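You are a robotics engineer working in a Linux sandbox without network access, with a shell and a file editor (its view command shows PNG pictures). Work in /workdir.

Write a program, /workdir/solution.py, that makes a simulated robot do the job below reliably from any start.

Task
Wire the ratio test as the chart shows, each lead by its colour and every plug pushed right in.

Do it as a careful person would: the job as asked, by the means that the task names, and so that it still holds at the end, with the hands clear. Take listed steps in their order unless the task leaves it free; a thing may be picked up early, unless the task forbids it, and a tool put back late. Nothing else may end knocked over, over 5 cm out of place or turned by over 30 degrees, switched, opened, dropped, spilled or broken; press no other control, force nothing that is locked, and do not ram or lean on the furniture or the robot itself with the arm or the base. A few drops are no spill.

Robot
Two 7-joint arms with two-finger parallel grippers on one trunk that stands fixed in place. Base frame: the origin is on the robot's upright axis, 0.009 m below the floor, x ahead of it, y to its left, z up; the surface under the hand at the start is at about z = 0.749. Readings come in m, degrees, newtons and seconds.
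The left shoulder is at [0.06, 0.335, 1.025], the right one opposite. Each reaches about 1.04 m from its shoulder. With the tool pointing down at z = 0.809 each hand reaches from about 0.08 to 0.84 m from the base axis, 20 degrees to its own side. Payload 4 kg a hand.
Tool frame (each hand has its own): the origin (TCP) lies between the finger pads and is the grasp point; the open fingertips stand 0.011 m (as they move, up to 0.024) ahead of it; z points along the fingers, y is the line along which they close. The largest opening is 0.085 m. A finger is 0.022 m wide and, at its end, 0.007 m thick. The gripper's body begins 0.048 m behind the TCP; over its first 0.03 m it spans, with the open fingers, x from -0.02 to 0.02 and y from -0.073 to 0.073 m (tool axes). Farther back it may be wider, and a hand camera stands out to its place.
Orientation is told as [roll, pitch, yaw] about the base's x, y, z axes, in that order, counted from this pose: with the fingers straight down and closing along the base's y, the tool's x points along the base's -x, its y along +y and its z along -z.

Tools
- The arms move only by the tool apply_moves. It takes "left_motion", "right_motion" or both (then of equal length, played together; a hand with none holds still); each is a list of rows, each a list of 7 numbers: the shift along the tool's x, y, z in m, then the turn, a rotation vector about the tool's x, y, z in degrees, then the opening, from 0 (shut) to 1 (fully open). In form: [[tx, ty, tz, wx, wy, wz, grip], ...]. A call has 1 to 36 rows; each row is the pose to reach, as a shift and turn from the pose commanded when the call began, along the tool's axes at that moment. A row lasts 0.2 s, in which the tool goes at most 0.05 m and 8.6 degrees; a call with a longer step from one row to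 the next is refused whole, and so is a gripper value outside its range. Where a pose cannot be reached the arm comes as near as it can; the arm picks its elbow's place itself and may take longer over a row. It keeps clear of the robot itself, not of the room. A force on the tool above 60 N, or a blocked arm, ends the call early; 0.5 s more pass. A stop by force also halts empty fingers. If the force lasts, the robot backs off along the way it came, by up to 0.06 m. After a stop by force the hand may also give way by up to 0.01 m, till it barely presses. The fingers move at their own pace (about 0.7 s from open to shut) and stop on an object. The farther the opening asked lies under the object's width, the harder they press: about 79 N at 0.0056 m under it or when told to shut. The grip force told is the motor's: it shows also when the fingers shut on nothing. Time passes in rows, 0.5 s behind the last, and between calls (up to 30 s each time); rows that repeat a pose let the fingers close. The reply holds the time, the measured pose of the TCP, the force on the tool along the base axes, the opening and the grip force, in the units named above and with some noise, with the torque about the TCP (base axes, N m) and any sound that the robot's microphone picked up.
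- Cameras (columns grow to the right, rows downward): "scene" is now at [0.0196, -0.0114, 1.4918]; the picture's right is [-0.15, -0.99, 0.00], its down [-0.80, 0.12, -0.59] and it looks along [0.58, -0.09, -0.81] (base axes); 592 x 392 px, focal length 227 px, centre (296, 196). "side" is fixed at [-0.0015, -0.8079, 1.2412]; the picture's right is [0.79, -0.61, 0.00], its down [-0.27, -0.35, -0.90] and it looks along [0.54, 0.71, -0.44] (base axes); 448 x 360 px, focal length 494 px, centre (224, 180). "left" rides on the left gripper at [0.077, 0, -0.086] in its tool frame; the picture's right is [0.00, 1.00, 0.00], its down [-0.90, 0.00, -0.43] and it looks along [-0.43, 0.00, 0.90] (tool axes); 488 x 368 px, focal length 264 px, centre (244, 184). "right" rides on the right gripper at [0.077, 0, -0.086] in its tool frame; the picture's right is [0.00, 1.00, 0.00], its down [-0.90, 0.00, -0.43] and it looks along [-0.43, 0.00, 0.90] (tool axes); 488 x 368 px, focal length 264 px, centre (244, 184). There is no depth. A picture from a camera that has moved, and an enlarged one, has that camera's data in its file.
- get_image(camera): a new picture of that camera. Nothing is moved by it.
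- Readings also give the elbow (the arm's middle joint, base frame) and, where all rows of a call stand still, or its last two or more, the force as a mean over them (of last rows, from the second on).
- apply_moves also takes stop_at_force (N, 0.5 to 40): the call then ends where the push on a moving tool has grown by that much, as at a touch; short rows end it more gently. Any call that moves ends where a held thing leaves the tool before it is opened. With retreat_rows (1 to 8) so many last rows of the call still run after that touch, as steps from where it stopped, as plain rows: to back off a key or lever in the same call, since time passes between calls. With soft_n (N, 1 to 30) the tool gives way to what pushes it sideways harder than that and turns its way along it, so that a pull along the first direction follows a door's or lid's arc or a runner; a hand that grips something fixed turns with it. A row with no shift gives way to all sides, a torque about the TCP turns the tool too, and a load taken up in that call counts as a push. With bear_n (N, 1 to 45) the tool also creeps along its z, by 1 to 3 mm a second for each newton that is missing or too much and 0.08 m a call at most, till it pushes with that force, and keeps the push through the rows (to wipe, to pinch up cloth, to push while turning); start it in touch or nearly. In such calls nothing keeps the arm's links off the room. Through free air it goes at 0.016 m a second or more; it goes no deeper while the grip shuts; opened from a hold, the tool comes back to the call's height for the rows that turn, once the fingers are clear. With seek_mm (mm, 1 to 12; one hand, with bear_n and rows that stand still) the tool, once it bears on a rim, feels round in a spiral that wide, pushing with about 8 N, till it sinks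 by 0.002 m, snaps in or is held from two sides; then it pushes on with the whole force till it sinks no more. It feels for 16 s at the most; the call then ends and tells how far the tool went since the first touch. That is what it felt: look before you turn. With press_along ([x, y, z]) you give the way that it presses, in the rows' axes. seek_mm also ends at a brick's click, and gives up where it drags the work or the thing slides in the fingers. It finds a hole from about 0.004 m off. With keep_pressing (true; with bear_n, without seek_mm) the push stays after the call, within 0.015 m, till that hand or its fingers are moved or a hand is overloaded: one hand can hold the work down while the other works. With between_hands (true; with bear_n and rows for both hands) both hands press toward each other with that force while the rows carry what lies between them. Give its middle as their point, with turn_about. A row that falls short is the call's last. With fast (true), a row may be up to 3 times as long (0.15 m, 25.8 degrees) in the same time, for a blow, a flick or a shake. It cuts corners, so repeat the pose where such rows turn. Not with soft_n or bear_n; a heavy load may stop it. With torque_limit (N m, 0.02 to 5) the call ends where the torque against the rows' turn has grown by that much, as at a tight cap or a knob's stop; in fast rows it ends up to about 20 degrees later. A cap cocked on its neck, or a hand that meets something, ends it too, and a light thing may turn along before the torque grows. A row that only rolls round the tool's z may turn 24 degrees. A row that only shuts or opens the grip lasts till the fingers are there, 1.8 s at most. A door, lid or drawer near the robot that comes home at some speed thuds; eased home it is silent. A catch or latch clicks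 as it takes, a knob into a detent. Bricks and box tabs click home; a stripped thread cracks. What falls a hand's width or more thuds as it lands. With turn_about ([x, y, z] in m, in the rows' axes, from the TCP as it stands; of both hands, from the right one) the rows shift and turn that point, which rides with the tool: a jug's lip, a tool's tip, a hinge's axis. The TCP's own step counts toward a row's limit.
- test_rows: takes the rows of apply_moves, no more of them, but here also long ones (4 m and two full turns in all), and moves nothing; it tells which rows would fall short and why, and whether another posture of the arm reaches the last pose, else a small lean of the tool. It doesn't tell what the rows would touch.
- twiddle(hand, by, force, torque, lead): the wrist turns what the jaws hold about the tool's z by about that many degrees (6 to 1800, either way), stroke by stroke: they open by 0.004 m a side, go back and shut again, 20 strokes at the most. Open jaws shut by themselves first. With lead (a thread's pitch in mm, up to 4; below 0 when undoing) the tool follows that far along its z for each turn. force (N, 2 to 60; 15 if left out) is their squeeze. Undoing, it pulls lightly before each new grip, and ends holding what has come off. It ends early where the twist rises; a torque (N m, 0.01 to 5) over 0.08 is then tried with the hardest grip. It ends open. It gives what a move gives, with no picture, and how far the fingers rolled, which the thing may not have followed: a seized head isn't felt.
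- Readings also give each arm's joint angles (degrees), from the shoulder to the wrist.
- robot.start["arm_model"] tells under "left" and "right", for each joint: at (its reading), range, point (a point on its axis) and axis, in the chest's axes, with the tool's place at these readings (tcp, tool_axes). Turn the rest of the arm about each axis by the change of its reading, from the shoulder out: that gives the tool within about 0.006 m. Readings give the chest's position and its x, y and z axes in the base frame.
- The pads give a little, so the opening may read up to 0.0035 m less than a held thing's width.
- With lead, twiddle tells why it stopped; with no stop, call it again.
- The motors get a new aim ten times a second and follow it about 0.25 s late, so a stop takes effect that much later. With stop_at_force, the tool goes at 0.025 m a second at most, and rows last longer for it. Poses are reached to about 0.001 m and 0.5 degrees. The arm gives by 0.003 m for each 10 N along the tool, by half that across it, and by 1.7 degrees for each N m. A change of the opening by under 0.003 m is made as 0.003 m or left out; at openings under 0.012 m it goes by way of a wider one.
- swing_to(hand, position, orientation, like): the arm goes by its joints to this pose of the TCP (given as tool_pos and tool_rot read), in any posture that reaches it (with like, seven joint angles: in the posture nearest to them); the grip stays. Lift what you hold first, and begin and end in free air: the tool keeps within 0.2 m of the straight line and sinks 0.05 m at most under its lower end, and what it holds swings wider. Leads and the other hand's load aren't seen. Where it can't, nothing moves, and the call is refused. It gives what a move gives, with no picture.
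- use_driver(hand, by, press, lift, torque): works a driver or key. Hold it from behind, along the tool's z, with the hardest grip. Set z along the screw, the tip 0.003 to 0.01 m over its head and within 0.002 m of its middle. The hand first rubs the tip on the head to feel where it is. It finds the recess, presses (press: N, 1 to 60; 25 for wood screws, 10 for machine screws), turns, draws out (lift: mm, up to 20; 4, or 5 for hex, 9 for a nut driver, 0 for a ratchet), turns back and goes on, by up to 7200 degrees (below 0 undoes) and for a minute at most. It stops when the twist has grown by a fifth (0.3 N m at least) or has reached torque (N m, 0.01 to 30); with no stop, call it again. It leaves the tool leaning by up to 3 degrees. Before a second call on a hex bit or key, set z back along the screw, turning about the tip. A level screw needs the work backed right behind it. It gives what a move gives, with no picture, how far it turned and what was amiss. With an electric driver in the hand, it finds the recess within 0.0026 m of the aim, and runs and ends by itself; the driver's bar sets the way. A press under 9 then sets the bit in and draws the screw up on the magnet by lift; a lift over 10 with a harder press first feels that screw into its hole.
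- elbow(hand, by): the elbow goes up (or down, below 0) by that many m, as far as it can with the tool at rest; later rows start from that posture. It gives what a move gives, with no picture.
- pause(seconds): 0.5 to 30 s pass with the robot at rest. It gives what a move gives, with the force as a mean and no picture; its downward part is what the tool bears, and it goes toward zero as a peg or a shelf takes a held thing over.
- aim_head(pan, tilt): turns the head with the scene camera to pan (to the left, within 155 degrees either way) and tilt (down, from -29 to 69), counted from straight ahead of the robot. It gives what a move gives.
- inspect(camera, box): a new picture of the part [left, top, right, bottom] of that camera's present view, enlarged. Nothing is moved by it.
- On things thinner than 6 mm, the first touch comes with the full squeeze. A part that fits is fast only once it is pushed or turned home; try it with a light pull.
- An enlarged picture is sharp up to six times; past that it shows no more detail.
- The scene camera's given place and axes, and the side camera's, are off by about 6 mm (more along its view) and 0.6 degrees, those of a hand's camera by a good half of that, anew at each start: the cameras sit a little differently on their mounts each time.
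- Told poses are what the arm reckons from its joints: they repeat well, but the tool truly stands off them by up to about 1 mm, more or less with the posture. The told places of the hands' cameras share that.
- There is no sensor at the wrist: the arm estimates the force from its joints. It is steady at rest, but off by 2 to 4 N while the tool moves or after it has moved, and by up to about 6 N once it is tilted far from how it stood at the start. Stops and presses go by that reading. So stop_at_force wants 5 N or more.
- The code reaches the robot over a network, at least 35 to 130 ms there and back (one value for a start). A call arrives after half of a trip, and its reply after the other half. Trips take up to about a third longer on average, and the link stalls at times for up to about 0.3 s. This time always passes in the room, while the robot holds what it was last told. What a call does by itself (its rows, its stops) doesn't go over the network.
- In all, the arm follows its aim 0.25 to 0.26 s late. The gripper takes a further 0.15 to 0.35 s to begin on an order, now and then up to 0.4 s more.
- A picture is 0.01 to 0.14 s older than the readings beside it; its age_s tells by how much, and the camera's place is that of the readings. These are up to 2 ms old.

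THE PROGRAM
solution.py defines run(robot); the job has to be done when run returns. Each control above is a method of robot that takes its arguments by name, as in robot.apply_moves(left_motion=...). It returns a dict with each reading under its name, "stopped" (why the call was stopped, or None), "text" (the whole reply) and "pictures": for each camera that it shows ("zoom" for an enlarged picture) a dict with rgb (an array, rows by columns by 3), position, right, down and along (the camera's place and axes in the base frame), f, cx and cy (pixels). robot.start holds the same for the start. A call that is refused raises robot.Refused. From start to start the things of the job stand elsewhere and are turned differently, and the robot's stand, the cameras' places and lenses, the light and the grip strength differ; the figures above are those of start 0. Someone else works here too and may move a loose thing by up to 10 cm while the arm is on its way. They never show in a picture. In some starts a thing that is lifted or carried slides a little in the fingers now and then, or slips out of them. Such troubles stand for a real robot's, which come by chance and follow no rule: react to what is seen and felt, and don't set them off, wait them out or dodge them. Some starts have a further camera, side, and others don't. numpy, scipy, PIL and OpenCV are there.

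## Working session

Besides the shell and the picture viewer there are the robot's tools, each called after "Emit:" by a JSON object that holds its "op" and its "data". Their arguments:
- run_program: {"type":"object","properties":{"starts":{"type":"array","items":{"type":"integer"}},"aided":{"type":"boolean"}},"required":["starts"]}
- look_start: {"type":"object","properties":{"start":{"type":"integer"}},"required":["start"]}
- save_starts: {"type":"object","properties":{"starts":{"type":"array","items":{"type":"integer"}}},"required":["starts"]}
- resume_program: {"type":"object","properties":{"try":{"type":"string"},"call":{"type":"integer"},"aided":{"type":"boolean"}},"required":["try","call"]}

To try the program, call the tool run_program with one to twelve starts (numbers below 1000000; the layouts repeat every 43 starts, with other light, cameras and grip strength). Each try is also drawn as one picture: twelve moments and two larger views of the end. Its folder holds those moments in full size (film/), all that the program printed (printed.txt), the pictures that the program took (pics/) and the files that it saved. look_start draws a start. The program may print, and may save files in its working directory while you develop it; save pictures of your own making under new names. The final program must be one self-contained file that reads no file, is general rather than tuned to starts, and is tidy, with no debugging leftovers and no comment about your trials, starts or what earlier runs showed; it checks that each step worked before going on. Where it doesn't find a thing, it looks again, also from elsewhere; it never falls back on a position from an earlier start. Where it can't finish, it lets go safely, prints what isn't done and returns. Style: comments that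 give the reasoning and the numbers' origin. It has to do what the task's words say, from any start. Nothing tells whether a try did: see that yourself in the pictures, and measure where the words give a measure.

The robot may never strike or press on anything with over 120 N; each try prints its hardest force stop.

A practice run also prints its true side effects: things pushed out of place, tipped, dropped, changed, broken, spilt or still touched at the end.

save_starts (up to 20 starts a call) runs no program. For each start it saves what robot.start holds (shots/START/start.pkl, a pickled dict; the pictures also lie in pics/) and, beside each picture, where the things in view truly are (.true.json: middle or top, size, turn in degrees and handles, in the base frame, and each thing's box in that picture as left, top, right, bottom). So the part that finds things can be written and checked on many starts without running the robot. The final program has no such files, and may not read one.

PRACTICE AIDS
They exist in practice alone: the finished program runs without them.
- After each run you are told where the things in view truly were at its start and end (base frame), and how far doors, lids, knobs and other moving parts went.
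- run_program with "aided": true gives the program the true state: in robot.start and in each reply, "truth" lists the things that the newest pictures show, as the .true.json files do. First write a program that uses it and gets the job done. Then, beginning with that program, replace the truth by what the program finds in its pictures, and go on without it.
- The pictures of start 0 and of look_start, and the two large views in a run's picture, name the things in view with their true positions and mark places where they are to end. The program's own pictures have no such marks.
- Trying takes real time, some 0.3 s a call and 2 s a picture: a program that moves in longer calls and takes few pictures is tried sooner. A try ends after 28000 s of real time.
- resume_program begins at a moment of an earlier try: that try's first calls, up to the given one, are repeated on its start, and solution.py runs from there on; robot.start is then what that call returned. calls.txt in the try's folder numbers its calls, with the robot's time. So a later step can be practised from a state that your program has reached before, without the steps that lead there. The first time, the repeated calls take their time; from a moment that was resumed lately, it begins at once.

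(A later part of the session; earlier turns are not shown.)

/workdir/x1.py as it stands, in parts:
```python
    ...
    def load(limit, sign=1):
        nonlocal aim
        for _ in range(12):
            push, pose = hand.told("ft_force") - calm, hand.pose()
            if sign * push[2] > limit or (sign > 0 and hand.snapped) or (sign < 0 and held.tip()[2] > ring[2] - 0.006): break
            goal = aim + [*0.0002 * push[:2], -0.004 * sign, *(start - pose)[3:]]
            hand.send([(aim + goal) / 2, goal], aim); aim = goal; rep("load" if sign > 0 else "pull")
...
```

```bash
cd /workdir && awk -F'[][|]' '$2>=1034 && $2<=1056 || $2>=1078 && $2<=1086' runs/037_start63/log.txt | grep -E "why|swing| mv " | sed 's/  */ /g; s/\[ */[/g; s/\. / /g; s/err \[[^]]*\]//' | cut -c1-150; grep -c "NOTE refused" runs/03[457]_*/log.txt | grep -v ":0" | sed 's/runs.//; s/.log.txt//' | tr '\n' ' '
```

```text
[1035|178] mv l 6 [0.395 0.01 0.788 8.5 -15 0 ]  F [0.9 -0.7 0.2] 0.016 [42 45 10 90 -20 59 -31] 1407.7
[1036|178] mv l 4 [0.395 0.01 0.771 8.5 -15 0 ]  F [0.4 0.4 0.2] 0.016 [42 46 9 91 -21 56 -30] 1409.0
[1037|178] mv l 1 [0.395 0.01 0.77 8.5 -15 0 ]  F [-0.3 1.1 0 ] 0.016 [42 46 10 91 -20 56 -30] 1409.8
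[1038|178] mv l 11 [0.396 0.01 0.738 8.175 -14.6 0.097]  F [-0.1 2 0.5] 0.016 [42 48 9 91 -20 54 -30] stopped in row 9 (left hand): the force on the t
[1039|178] mv l 4 [0.395 0.01 0.751 8.224 -14.6 0.29 ]  F [-0.7 0.5 3.5] 0.0115 [42 48 9 91 -21 54 -29] 1413.4
[1040|178] mv l 3 [0.396 0.009 0.797 8.175 -14.5 0.097]  F [-0.8 1.6 -1.8] 0.0115 [42 44 10 90 -19 60 -31] 1414.6
[1041|178] swing l [0.4 0.01 0.86 27.74 -11.3 -16.98] [39 27 11 110 -38 42 -27] off 1.0 F [-0.6 0.3 -0.5] 0.0112 1416.3
[1042|178] swing l [0.4 0.01 0.91 41.06 -10.98 -27.76] [38 17 10 122 -52 28 -24] off 1.0 F [1.1 0.7 -1.3] 0.0112 1417.8
[1042|178] why it found no way there; nothing moved [43 10 3 137 -85 -4 -18.] [0.39 0.07 0.92]
[1042|178] why it found no way there; nothing moved [47 10 -2 137 -102 -23 -16.] [0.4 0.12 0.92]
[1042|178] why it found no way there; nothing moved [48 11 -2 137 -109 -33 -14.] [0.4 0.17 0.92]
[1042|178] why it found no way there; nothing moved [48 13 -1 137 -112 -42 -13.] [0.4 0.23 0.92]
[1042|178] why it found no way there; nothing moved [47 17 0 137 -112 -48 -11.] [0.4 0.28 0.92]
[1042|178] why it found no way there; nothing moved [45 23 2 137 -109 -53 -10.] [0.41 0.32 0.92]
[1042|178] why it found no way there; nothing moved [47 38 4 135 -89 -63 -6.] [0.48 0.31 0.91]
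[1042|178] why it found no way there; nothing moved [46 48 7 134 -77 -70 -3.] [0.53 0.31 0.91]
[1043|178] mv l 13 [0.546 0.32 0.906 36.406 75 0 ]  F [-2.2 -1.9 -0.9] 0.0112 [88 81 77 135 -6 -10 -85] 1421.3
[1044|178] mv l 7 [0.548 0.321 0.876 36.406 75 0 ]  F [-0.2 0.5 -0.3] 0.0112 [88 86 73 134 -10 -10 -87] 1423.3
[1046|179] mv l 4 [0.555 0.327 0.865 36.406 81 0 ]  F [-0.7 -1.1 0.6] 0.0112 [89 96 72 132 -15 -9 -90] 1424.7
[1047|179] mv l 12 [0.556 0.326 0.842 36.304 80.8 -0.048]  F [-0.8 0.9 1.2] 0.0112 [89 98 71 131 -16 -8 -91] stopped in row 7 (left hand): the force o
[1048|179] mv l 1 [0.555 0.327 0.865 36.408 80.9 -0.095]  F [0 0.1 -0.5] 0.0112 [89 96 72 132 -15 -9 -90] 1427.5
[1049|179] mv l 3 [0.549 0.322 0.876 36.406 81 0 ]  F [0.7 -0.1 -0.2] 0.0112 [90 94 73 133 -15 -8 -89] 1428.6
[1051|180] mv l 4 [0.545 0.318 0.86 36.406 81 0 ]  F [0.4 1 1.5] 0.0112 [92 98 71 132 -17 -6 -90] 1430.1
[1052|180] mv l 1 [0.545 0.318 0.86 36.406 81 0 ]  F [-0.5 0.3 -0.7] 0.0112 [92 97 71 132 -17 -6 -90] 1430.8
[1053|180] mv l 1 [0.545 0.318 0.86 36.406 81 0 ]  F [-0.6 0.3 -0.7] 0.0112 [92 97 71 132 -17 -6 -90] 1431.6
[1054|180] mv l 1 [0.545 0.318 0.86 36.406 81 0 ]  F [0.6 -0.5 -1.3] 0.0112 [92 97 71 132 -17 -6 -90] 1432.5
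[1055|180] mv l 11 [0.546 0.319 0.844 36.376 81.105 0.309]  F [-0.9 -0.4 -3.6] 0.0112 [92 99 70 131 -18 -6 -91] stopped in row 10 (left hand): the for
[1056|180] mv l 2 [0.545 0.318 0.845 36.372 80.907 0.348]  F [-2.3 -1.5 4.5] 0.0112 [92 100 70 131 -18 -5 -91] 1436.0
[1078|184] mv l 4 [0.529 0.306 0.885 36.6 82.5 0 ]  F [-0.9 -1.1 -1.3] 0.0301 [96 96 74 133 -20 -3 -86] 1461.0
[1079|184] mv l 7 [0.513 0.295 0.928 36.6 82.5 0 ]  F [-0.9 -1 -1.4] 0.0301 [99 90 79 136 -16 0 -81] 1463.0
[1080|184] swing l [0.64 0.31 0.92 46.24 66.79 -11.83] [76 70 77 115 -16 7 -76] off 1.0 F [-2 1 0.1] 0.0301 1464.8
[1081|184] swing l [0.53 0.3 0.92 62.69 30.21 -9.01] [70 37 69 113 -13 35 -66] off 0.0 F [0 0.4 0 ] 0.0301 1467.1
[1082|184] swing l [0.41 0.3 0.91 61.18 10.21 2.66] [61 22 61 116 -12 51 -56] off 1.0 F [0 1 1.1] 0.0301 1468.6
[1083|184] swing l [0.41 0.3 1.03 41.5 -2.14 -10.89] [33 2 39 106 -12 68 -31] off 0.0 F [0.8 0.1 -0.6] 0.0301 1470.7
[1084|184] swing l [0.41 0.41 1.04 34.18 1.81 -7.1 ] [5 4 26 102 -8 71 -11] off 6.0 F [1.2 0.5 0.4] 0.0301 1472.7
[1085|184] swing l [0.4 0.53 1.04 26.95 6.31 -3.18] [-23 8 12 96 -6 71 10] off 1.0 F [1.6 -0.1 0.2] 0.0301 1474.6
[1086|184] swing l [0.4 0.62 1.05 19.92 9.8 0.1 ] [-43 12 1 90 -4 69 25] off 1.0 F [-0.4 0.7 -1 ] 0.0301 1476.2
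037_start51:4 037_start63:15 
```

```bash
cd /workdir && sed -n '/^class Arm/,/def wishes/p' src/c_arm.py
```

```text
class Arm:
    """Kinematics of one arm, to foresee the postures that a way would lead it through."""

    def __init__(self, start, side):
        model, chest = start["arm_model"][side], np.array(start["chest position"])
        self.zero, self.limits = np.radians(model["at"]), np.radians(model["range"])
        self.points, self.tcp = np.array(model["point"]) + chest, np.array(model["tcp"]) + chest
        self.axes = np.array([np.array(axis) / length(axis) for axis in model["axis"]])
        self.tool = Rotation.from_matrix(np.array(model["tool_axes"]).T).as_matrix()

    def forward(self, joints):
        """TCP, tool axes, and each joint's place and axis."""
        turns = Rotation.from_rotvec(self.axes * (joints - self.zero)[:, None]).as_matrix()
        turn, shift, points, axes = np.eye(3), np.zeros(3), [], []
        for point, axis, own in zip(self.points, self.axes, turns):
            points.append(turn @ point + shift)
            axes.append(turn @ axis)
            turn = turn @ own
            shift = points[-1] - turn @ point
        return turn @ self.tcp + shift, turn @ self.tool, np.array(points), np.array(axes)

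    def solve(self, pose, joints, rounds):
        """Joints for a pose by least joint motion, as the robot picks them; their places;
        and how far the tool was still off in the last round."""
        tcp, tool = tool_frame(pose)
        for _ in range(rounds):
            at, turned, points, axes = self.forward(joints)
            miss = np.r_[tcp - at, cv2.Rodrigues(tool @ turned.T)[0].ravel()]
            jacobian = np.hstack([np.cross(axes, at - points), axes]).T
            change = jacobian.T @ np.linalg.solve(jacobian @ jacobian.T + 1e-4 * np.eye(6), miss)
            joints = joints + change / max(1.0, np.abs(change).max() / 0.4)
        return joints, points, length(miss[:3])

    def strain(self, joints, poses):
        """How awkward a way is, and the joints at its end. 0 is easy; from 1 on a joint is at
        its limit, the arm is stretched out, or the forearm is at the robot's columns or the bench."""
        worst = 0.0
        for pose in between(poses, 0.06, 14):
            joints, points, miss = self.solve(pose, joints, 3)
            room = np.minimum(joints - self.limits[:, 0], self.limits[:, 1] - joints).min()
            forearm = np.linspace(points[3], points[5], 4)
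            mast = np.linalg.norm(forearm[:, :2], axis=1).min()
            column = length(np.abs(points[5, :2]) - np.abs(self.points[0, :2]))
            worst = max(worst, (17 - np.degrees(room)) / 15, (0.2 - mast) / 0.06,
                        (0.19 - column) / 0.05, (1.0 - points[3, 2]) / 0.08,
                        (45 - np.degrees(joints[3])) / 25, miss / 0.004)
            if worst > 2:
                return 2.0, joints
        return worst, joints

    def postures(self, poses, limit=EASY):
        """Postures to begin this way in, with the elbow in, up or out and the wrist bent
        either way, as far as they are easy: (strain, joints at its start, joints at its end)."""
        inward = -np.sign(self.points[0, 1]) * heading_of(poses[0][:3] - self.points[0])
        for swivel in (-50, 0, 50):
            joints = self.solve(poses[0], np.radians([inward + swivel, 35, swivel, 100, 0, 40, 0]), 25)[0]
            for start in (joints, joints * [1, 1, 1, 1, 1, -1, 1] + np.radians([0, 0, 0, 0, 180, 0, 180])):
                start = np.radians(wrap(np.degrees(start)))
                strain, end = self.strain(start, [poses[0], *poses])
                if strain < limit:
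                    yield strain, start, end

    def wishes(self, joints, place, along):
```

```bash
cd /workdir && ls && wc -l src/*.py && cp -r src src_038 && cat src/c_arm.py
```

```text
base.py
build.py
dv.py
e1.py
e2.py
e3.py
e35.py
e37.py
e38.py
e4.py
e5.py
e6.py
e7.py
e8.py
e9.py
ed.py
fd.py
geo.py
glides.pkl
gv.py
ho.py
hv.py
lg.sh
mont.py
nv.py
out.sh
pics
pm.py
portraits.pkl
pv.py
rs.py
runs
shots
sm.py
sm.sh
solution.py
spy.pkl
src
src_014
src_017
src_021
src_025
src_028
src_029
src_034
src_035
start0
surv.pkl
sv.py
t1.py
t10.py
t11.py
t12.py
t13.py
t14.py
t15.py
t16.py
t17.py
t18.py
t19.py
t2.py
t20.py
t21.py
t22.py
t23.py
t24.py
t25.py
t26.py
t27.py
t28.py
t29.py
t3.py
t30.py
t31.py
t32.py
t33.py
t34.py
t4.py
t5.py
t6.py
t7.py
t8.py
t9.py
v
x1.py
   144 src/a_geo.py
   169 src/b_leads.py
   391 src/c_arm.py
   347 src/d_bench.py
   229 src/e_grip.py
   713 src/f_job.py
    54 src/z_dev.py
  2047 total
from b_leads import *  #DEV

FULL_OPENING = 0.085
EMPTY = 0.0005      # shut on a cord the opening reads 1 to 3 mm
THIN = 0.008        # on a plug it reads 11 to 13 mm
FINGERTIP = 0.0232  # ahead of the TCP, with the fingers nearly shut
PAD = 0.011         # half a finger's width
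GRIP = 0.0195       # the gripped plug's axis, ahead of the TCP
CAMERA_PLACE, CAMERA_AXIS = np.array([0.077, 0, -0.086]), np.array([-0.43, 0, 0.9])  # tool axes
EASY = 0.7          # the strain up to which an arm has room left for a step's small corrections
DOWN = np.diag([1.0, -1.0, -1.0])


def pose_at(point, heading, tilt, roll=0.0):
    """A hand's pose: where its grip point is, the side its camera is on (heading), how far
    the fingers point from straight down to that side (tilt), and its sideways lean (roll)."""
    return np.array([*point, heading, tilt, roll], float)


def shifted(pose, by):
    return pose + [*by, 0, 0, 0]


def tool_frame(pose):
    """TCP and tool axes (as columns) of a pose."""
    axes = Rotation.from_euler("ZXY", [pose[3], pose[5], -pose[4]], degrees=True).as_matrix() @ DOWN
    return pose[:3] - GRIP * axes[:, 2], axes


def pose_of(tcp, axes, near):
    """The pose with this TCP and these tool axes whose heading is within half a turn of `near`."""
    heading, roll, tilt = Rotation.from_matrix(axes @ DOWN).as_euler("ZXY", degrees=True)
    return pose_at(tcp + GRIP * axes[:, 2], near + wrap(heading - near), -tilt, roll)


def rocking(pose, mouth):
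    """Poses that rock a plug to and fro about its pin in the socket's `mouth`. A pin that is
    cocked by a few degrees jams; rocked by 5 degrees, it passes through the upright."""
    pivot, angles = mouth - 0.005 * UP, -5 * np.sin(np.linspace(0, 2 * np.pi, 13)[1:])
    turns = Rotation.from_rotvec(angles[:, None] * level(pose[3] - 90), degrees=True)
    return [np.r_[pivot + arm, pose[3:] + [0, angle, 0]] for arm, angle in zip(turns.apply(pose[:3] - pivot), angles)]


def looking_at(target, heading, tilt, distance):
    """The pose in which the hand's camera has the target on its axis, that far off."""
    tcp, axes = tool_frame(pose_at([0, 0, 0], heading, tilt))
    return pose_at(target - tcp - axes @ (CAMERA_PLACE + distance * CAMERA_AXIS), heading, tilt)


def between(poses, step, turn):
    """Poses along the straight legs that join these, at most `step` m and `turn` degrees apart."""
    for a, b in zip(poses, poses[1:]):
        angle = 1.1 * max(length((b - a)[3:]), abs(b[3] - a[3]) + 0.5 * abs(b[4] - a[4]))
        count = max(1, int(np.ceil(max((length((b - a)[:3]) + GRIP * np.radians(angle)) / step, angle / turn))))
        yield from np.linspace(a, b, count + 1)[1:]


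class Arm:
    """Kinematics of one arm, to foresee the postures that a way would lead it through."""

    def __init__(self, start, side):
        model, chest = start["arm_model"][side], np.array(start["chest position"])
        self.zero, self.limits = np.radians(model["at"]), np.radians(model["range"])
        self.points, self.tcp = np.array(model["point"]) + chest, np.array(model["tcp"]) + chest
        self.axes = np.array([np.array(axis) / length(axis) for axis in model["axis"]])
        self.tool = Rotation.from_matrix(np.array(model["tool_axes"]).T).as_matrix()

    def forward(self, joints):
        """TCP, tool axes, and each joint's place and axis."""
        turns = Rotation.from_rotvec(self.axes * (joints - self.zero)[:, None]).as_matrix()
        turn, shift, points, axes = np.eye(3), np.zeros(3), [], []
        for point, axis, own in zip(self.points, self.axes, turns):
            points.append(turn @ point + shift)
            axes.append(turn @ axis)
            turn = turn @ own
            shift = points[-1] - turn @ point
        return turn @ self.tcp + shift, turn @ self.tool, np.array(points), np.array(axes)

    def solve(self, pose, joints, rounds):
        """Joints for a pose by least joint motion, as the robot picks them; their places;
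        and how far the tool was still off in the last round."""
        tcp, tool = tool_frame(pose)
        for _ in range(rounds):
            at, turned, points, axes = self.forward(joints)
            miss = np.r_[tcp - at, cv2.Rodrigues(tool @ turned.T)[0].ravel()]
            jacobian = np.hstack([np.cross(axes, at - points), axes]).T
            change = jacobian.T @ np.linalg.solve(jacobian @ jacobian.T + 1e-4 * np.eye(6), miss)
            joints = joints + change / max(1.0, np.abs(change).max() / 0.4)
        return joints, points, length(miss[:3])

    def strain(self, joints, poses):
        """How awkward a way is, and the joints at its end. 0 is easy; from 1 on a joint is at
        its limit, the arm is stretched out, or the forearm is at the robot's columns or the bench."""
        worst = 0.0
        for pose in between(poses, 0.06, 14):
            joints, points, miss = self.solve(pose, joints, 3)
            room = np.minimum(joints - self.limits[:, 0], self.limits[:, 1] - joints).min()
            forearm = np.linspace(points[3], points[5], 4)
            mast = np.linalg.norm(forearm[:, :2], axis=1).min()
            column = length(np.abs(points[5, :2]) - np.abs(self.points[0, :2]))
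            worst = max(worst, (17 - np.degrees(room)) / 15, (0.2 - mast) / 0.06,
                        (0.19 - column) / 0.05, (1.0 - points[3, 2]) / 0.08,
                        (45 - np.degrees(joints[3])) / 25, miss / 0.004)
            if worst > 2:
                return 2.0, joints
        return worst, joints

    def postures(self, poses, limit=EASY):
        """Postures to begin this way in, with the elbow in, up or out and the wrist bent
        either way, as far as they are easy: (strain, joints at its start, joints at its end)."""
        inward = -np.sign(self.points[0, 1]) * heading_of(poses[0][:3] - self.points[0])
        for swivel in (-50, 0, 50):
            joints = self.solve(poses[0], np.radians([inward + swivel, 35, swivel, 100, 0, 40, 0]), 25)[0]
            for start in (joints, joints * [1, 1, 1, 1, 1, -1, 1] + np.radians([0, 0, 0, 0, 180, 0, 180])):
                start = np.radians(wrap(np.degrees(start)))
                strain, end = self.strain(start, [poses[0], *poses])
                if strain < limit:
                    yield strain, start, end

    def wishes(self, joints, place, along):
        """What is asked of a posture on a way, as (change with each joint, amount that is missing),
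        weighted: the grip point near the way, though not at its pace, and above all not under it;
        the forearm 0.18 m off the mast."""
        tcp, tool, points, axes = self.forward(joints)
        at = tcp + GRIP * tool[:, 2]
        weights = np.vstack([np.eye(3) - 0.8 * np.outer(along, along) / (along @ along + 1e-5),
                             UP * (2 if abs(along[2]) > 0.04 else 10)])
        slopes, missing = list(weights @ np.cross(axes, at - points).T), list(weights @ (place - at))
        for point in np.linspace(points[3], points[5], 3):
            if length(point[:2]) < 0.18:
                slopes.append(4 * np.cross(axes, point - points) @ level(heading_of(point)) * (np.arange(7) < 4))
                missing.append(4 * (0.18 - length(point[:2])))
        return np.array(slopes), np.array(missing)

    def thread(self, start, end, places):
        """A posture for each of these places, from `start` to `end`, however the tool is turned
        between. Like a stretched band they change evenly, and keep the joints 9 degrees off their
        limits; step by step the band is drawn harder toward what is wished for."""
        path, count = np.linspace(start, end, len(places)), len(places) - 2
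        even = np.kron(2 * np.eye(count) - np.eye(count, k=1) - np.eye(count, k=-1), np.eye(7))
        for weight in np.minimum(np.geomspace(0.1, 50, 32), 8):
            blocks, pull = [], np.diff(path, 2, axis=0)
            for k, (joints, place, along) in enumerate(zip(path[1:], places[1:], places[2:] - places[:-2])):
                slopes, missing = (weight * part for part in self.wishes(joints, place, along))
                over = joints - np.clip(joints, self.limits[:, 0] + 0.15, self.limits[:, 1] - 0.15)
                blocks.append(slopes.T @ slopes + np.diag(0.02 * weight + 30 * (over != 0)))
                pull[k] += slopes.T @ missing - 30 * over
            change = np.linalg.solve(even + linalg.block_diag(*blocks), pull.ravel()).reshape(-1, 7)
            path[1:-1] += change / max(1.0, np.abs(change).max() / 0.2)
        return path


class Hand:
    """One hand: where it is, its camera, and its moves in base coordinates."""

    def __init__(self, robot, side):
        self.robot, self.side, self.reading = robot, side, robot.start
        self.arm, self.camera = Arm(robot.start, side), Camera(robot, side)
        self.opening, self.heading, self.snapped = FULL_OPENING, 0.0, False
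        out = 1 if side == "left" else -1
        # At rest the hand is outside the head's view of the bench and the other arm's way,
        # with every joint near the middle of its range.
        self.rest = pose_at([0.40, 0.62 * out, 1.05], 20 * out, 10)
        self.rest_joints = self.arm.solve(self.rest, np.radians([-40, 10, 0, 90, 0, 65, 20]), 30)[0]
        self.notice(robot.start)
        self.camera.attach(*self.frame())

    def told(self, name):
        return np.array(self.reading[f"{self.side}_{name}"])

    def notice(self, reply):
        self.reading = reply
        self.snapped |= "snap" in reply.get("text", "")
        self.camera.carrier = self.frame()
        return reply

    def frame(self):
        turn = Rotation.from_euler("xyz", self.told("tool_rot"), degrees=True).as_matrix()
        return self.told("tool_pos"), turn @ np.diag([-1.0, 1.0, -1.0])

    def pose(self):
        return pose_of(*self.frame(), self.heading)

    def joints(self):
        return np.radians(self.told("joint angles"))

    def send(self, poses, aim=None, **options):
        """One call through these poses. Rows count from the pose that was last commanded:
        `aim` while the arm is loaded, else the one it has."""
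        start = self.pose()
        tcp, axes = tool_frame(start if aim is None else aim)
        rows = []
        for pose in poses:
            goal, turned = tool_frame(pose)
            turn = Rotation.from_matrix(axes.T @ turned).as_rotvec(degrees=True)
            rows.append([float(v) for v in (*axes.T @ (goal - tcp), *turn, self.opening / FULL_OPENING)])
        reply = self.notice(self.robot.apply_moves(**{f"{self.side}_motion": rows}, **options))
        # Headings count whole turns, so that of the row where the hand ended is kept.
        now = self.pose()
        self.heading = min([start, *poses], key=lambda p: length((p - now)[:3]) + abs(wrap(p[3] - now[3])) / 300)[3]
        log("  mv", self.side[0], len(rows), poses[-1].round(3), "err", ((self.pose() - poses[-1]) * [1e3, 1e3, 1e3, 1, 1, 1]).round(1), "F", self.told("ft_force"), self.told("opening"), self.told("joint angles").round().astype(int), (reply["stopped"] or "")[:90], reply.get("heard", ""), reply["time_s"])  #LOG
        return reply["stopped"]

    def go(self, *poses, step=0.04, **options):
        """Through free air, by way of these poses."""
        way = list(between([self.pose(), *poses], step, 8.0))
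        for first in range(0, len(way), 36):
            part = way[first:first + 36]
            stopped = self.send(part, **options)
            if stopped or length((self.pose() - part[-1])[:3]) > 0.009:
                raise Trouble(stopped or f"the {self.side} hand didn't get where it should")

    def creep(self, pose):
        """Slowly to a pose near things; anything in the way is a Trouble."""
        self.go(pose, step=0.005, stop_at_force=8)

    def feel(self, depth, force, step=0.002):
        """Slowly down till the push has grown by `force`; whether it has within that depth."""
        start = self.pose()
        rows = np.linspace(start, shifted(start, -depth * UP), min(36, int(np.ceil(depth / step))) + 1)
        return bool(self.send(rows[1:], stop_at_force=force))

    def press(self, calm, mouth):
        """Pushes a plug down into the socket's `mouth`, some 6 N harder with each step, till a snap
        is heard and the push is again as hard as that took. It gives up at 45 N (the stiffest fit
        takes 36) or 13 mm over the mouth, where the fingers are nearly on the panel. The arm gives
        way aslant, which would cock the plug, so each step also takes back the sideways force
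        (against the reading `calm`, at the arm's 0.2 mm a newton) and the lean. In the end it
        takes the load off."""
        start = aim = before = self.pose()
        self.snapped, firm = False, 28
        for _ in range(20):
            push, pose = self.told("ft_force") - calm, self.pose()
            if not self.snapped:
                firm = np.clip(push[2] + 6, 28, 36)
            if push[2] > (firm if self.snapped else 45) or pose[2] < mouth[2] + 0.013:
                break
            goal = aim + [*0.0002 * push[:2], -0.0045, *(start - pose)[3:]]
            rows = [(aim + goal) / 2, goal]
            if push[2] > 18 and before[2] - pose[2] < 0.001 and not self.snapped:
                rows += [goal + rocked - pose for rocked in rocking(pose, mouth)]
            if self.send(rows, aim):
                return
            aim, before = goal, pose
        self.send(np.linspace(aim, self.pose(), 6)[1:], aim)

    def bear(self, calm, mouth):
        """The robot's own push of 42 N on the plug; then takes the load off. A stretched arm
        gives so much that plain rows count as blocked from about 30 N on."""
        self.send(3 * rocking(self.pose(), mouth), bear_n=42, press_along=(-UP @ self.frame()[1]).tolist())
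        for _ in range(4):
            push = self.told("ft_force") - calm
            if push[2] > 5:
                self.send([shifted(self.pose(), push * [0.0002, 0.0002, 0.0006])] * 2)

    def fingers(self, opening, sink=0.0):
        self.opening = opening
        self.send([shifted(self.pose(), -sink * UP)] * 4)
        return self.width()

    def take_plug(self):
        if self.fingers(0.0) < THIN:
            raise Trouble("there is no plug between the fingers")

    def width(self):
        return float(self.told("opening"))

    def swing(self, joints):
        """Into this posture; tells whether the robot found a way there."""
        tcp, axes = self.arm.forward(joints)[:2]
        angles = Rotation.from_matrix(axes @ np.diag([-1.0, 1.0, -1.0])).as_euler("xyz", degrees=True)
        try:
            reply = self.notice(self.robot.swing_to(hand=self.side, position=tcp.tolist(), orientation=angles.tolist(),
                                                    like=np.degrees(joints).tolist()))
        except self.robot.Refused:
            import sys; log("   NOTE refused"); log("   why", sys.exc_info()[1], np.degrees(joints).round(), tcp.round(2))  #LOG
            return False
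        log("  swing", self.side[0], self.pose().round(2), np.degrees(joints).round().astype(int), "off", np.degrees(np.abs(self.joints() - joints).max()).round(), "F", self.told("ft_force"), self.told("opening"), reply["stopped"] or "", reply["time_s"])  #LOG
        if reply["stopped"]:
            raise Trouble(reply["stopped"])
        return True

    def stations(self, poses, posture, stride):
        """Postures on the way by these poses' places, at most `stride` m and 35 degrees apart."""
        corners, places, turns = np.array([self.pose(), *poses])[:, :3], [self.pose()[:3]], []
        for a, b in zip(corners, corners[1:]):
            places += list(np.linspace(a, b, 3 + int(length(b - a) / 0.035))[1:])
            turns.append(len(places) - 1)
        path, kept = self.arm.thread(self.joints(), posture, np.array(places)), [0]
        tcps = [self.arm.forward(joints)[0] for joints in path]
        for k in range(1, len(path)):
            if (k in turns or length(tcps[k + 1] - tcps[kept[-1]]) > stride
                    or np.abs(path[k + 1] - path[kept[-1]]).max() > np.radians(35)):
                kept.append(k)
        return path[kept[1:]]

    def glide(self, poses, posture, stride=0.25):
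        """By way of these poses' places to the last pose, and there into this posture. Rows can't
        choose the posture and one long swing would stray, so it goes in short swings. A swing
        has no gentle stop, so the force is read after each: it stays under 7 N in free air, and
        a box is dragged from about 10 N on. A hand that is caught goes back its way."""
        width, trail = self.width(), []
        limit = max(8.5, length(self.told("ft_force")) + 2)
        for station in self.stations(poses, posture, stride):
            trail.append(self.joints())
            arrived = self.swing(station)
            if self.width() < width - 0.003:
                raise Trouble("the plug slid out of the pads")
            if length(self.told("ft_force")) > limit:
                for joints in trail[::-1]:
                    self.swing(joints)
                raise Trouble(f"the {self.side} hand or its lead is caught")
        self.heading = poses[-1][3]
        if not arrived:
            self.go(poses[-1])

    def park(self, *by_way_of, stride=0.25):
        self.glide([*by_way_of, self.rest], self.rest_joints, stride)


class Camera:
    """One camera, with its mounting error once that is measured."""

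    def __init__(self, robot, name):
        self.robot, self.name, self.mount = robot, name, np.zeros(6)
        self.whole = robot.start["pictures"][name]
        self.carrier = self.carrier_then = (np.zeros(3), np.eye(3))

    def attach(self, origin, axes):
        """Notes where the hand that carries the camera stood for the last whole picture."""
        self.carrier_then = (origin, axes)

    def take(self):
        self.whole = self.robot.get_image(camera=self.name)["pictures"][self.name]
        self.attach(*self.carrier)
        return Picture(self.whole, self.mount)

    def view(self):
        """The camera as it stands now, without taking a picture."""
        turn = self.carrier[1] @ self.carrier_then[1].T
        data = dict(self.whole, **{axis: turn @ self.whole[axis] for axis in ("right", "down", "along")})
        data["position"] = self.carrier[0] + turn @ (self.whole["position"] - self.carrier_then[0])
        return Picture(data, self.mount)

    def enlarge(self, pixel, times):
        size = np.array(self.whole["rgb"].shape[1::-1])
        part = (size / times).round()
        corner = np.clip(pixel - part / 2, 0, size - part).round()
        box = [int(v) for v in (*corner, *corner + part)]
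        return Picture(self.robot.inspect(camera=self.name, box=box)["pictures"]["zoom"], self.mount)

    def zoom(self, point, times):
        return self.enlarge(self.view().project(point), times)

    def cover(self, points, focal):
        """Enlarged pictures of that focal length (px) which together show all these points.
        They overlap by more than a socket's width."""
        view = self.view()
        size = np.array(view.rgb.shape[1::-1])
        pixels = np.clip(view.project(points), 0, size)
        low, high, part = pixels.min(axis=0), pixels.max(axis=0), size * view.f / focal
        overlap = 0.04 * view.f
        counts = np.ceil((high - low - overlap) / (part - overlap)).astype(int)
        middles = [np.linspace(a + p / 2, b - p / 2, n) if n > 1 else [(a + b) / 2]
                   for a, b, p, n in zip(low, high, part, counts)]
        return [self.enlarge(np.array(m), focal / view.f) for m in itertools.product(*middles)]


def gripper_gap(pose, points, opening=0.0165):
    """Least distance of these points from the nearly shut gripper; below 0 inside it."""
    tcp, axes = tool_frame(pose)
    x, y, z = ((points - tcp) @ axes).T
    behind = FINGERTIP - z

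    def block(first, last, low, high, half):
        return np.max([first - behind, behind - last, low - x, x - high, abs(y) - half], axis=0).min()
    # The fingers' linkage spreads from the pads toward the knuckles.
    thick = np.interp(behind, [0.035, 0.047, 0.08, 0.09], [PAD, 0.02, 0.02, 0.032])
    wide = np.interp(behind, [0, 0.035, 0.047, 0.091], np.r_[opening / 2 + np.array([0.0078, 0.015, 0.031]), 0.061 + opening / 6])
    return float(min(block(0, 0.125, -thick, thick, wide),
                     block(0.110, 0.33, -0.045, 0.045, 0.045),   # wrist
                     block(0.095, 0.14, 0.030, 0.105, 0.018),    # camera
                     block(0.130, 0.18, -0.070, 0.0, 0.025)))    # connector


def fingertips(pose, opening):
    """Points on the ends of both fingers, with half a millimetre to spare."""
    tcp, axes = tool_frame(pose)
    across = opening / 2 + np.linspace(-0.0005, 0.0075, 5)
    points = itertools.product(np.linspace(-PAD, PAD, 9), [*across, *-across], [FINGERTIP])
    return tcp + np.array(list(points)) @ axes.T
```

```bash
cd /workdir && ls runs | tail -30 && python3 - <<'E'
import glob,re,numpy as np,pickle
s=pickle.load(open(glob.glob('shots/*/start.pkl')[0],'rb'))
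print(s['arm_model']['left']['range'])
ok=[];bad=[]
for f in sorted(glob.glob('runs/03*/printed.txt')):
    for l in open(f):
        if l.startswith('  swing'):
            a=re.findall(r'\[([^\]]*)\]',l)
            ok.append([float(x) for x in a[1].split()])
        elif l.startswith('   why'):
            print(f[5:16],l.strip()[-120:])
ok=np.array(ok);print(len(ok))
for lo in range(120,146,3):
    m=(ok[:,3]>=lo)&(ok[:,3]<lo+3);print(lo,m.sum())
print(ok[ok[:,3]>133][:30].astype(int))
E
```

```text
030_start43
031_start43
032_start43
033_start43
034_start43
034_start51
034_start52
034_start53
034_start54
034_start55
034_start56
034_start58
035_start43
035_start51
035_start57
035_start59
035_start60
035_start61
035_start62
035_start63
035_start64
035_start65
036_start43
037_start43
037_start51
037_start52
037_start63
037_start65
037_start66
037_start67
[[-175.0, 175.0], [-126.0, 126.0], [-175.0, 175.0], [2.0, 145.0], [-175.0, 175.0], [-117.0, 117.0], [-175.0, 175.0]]
0Traceback (most recent call last):
  File "<stdin>", line 14, in <module>
IndexError: too many indices for array: array is 1-dimensional, but 2 were indexed
```

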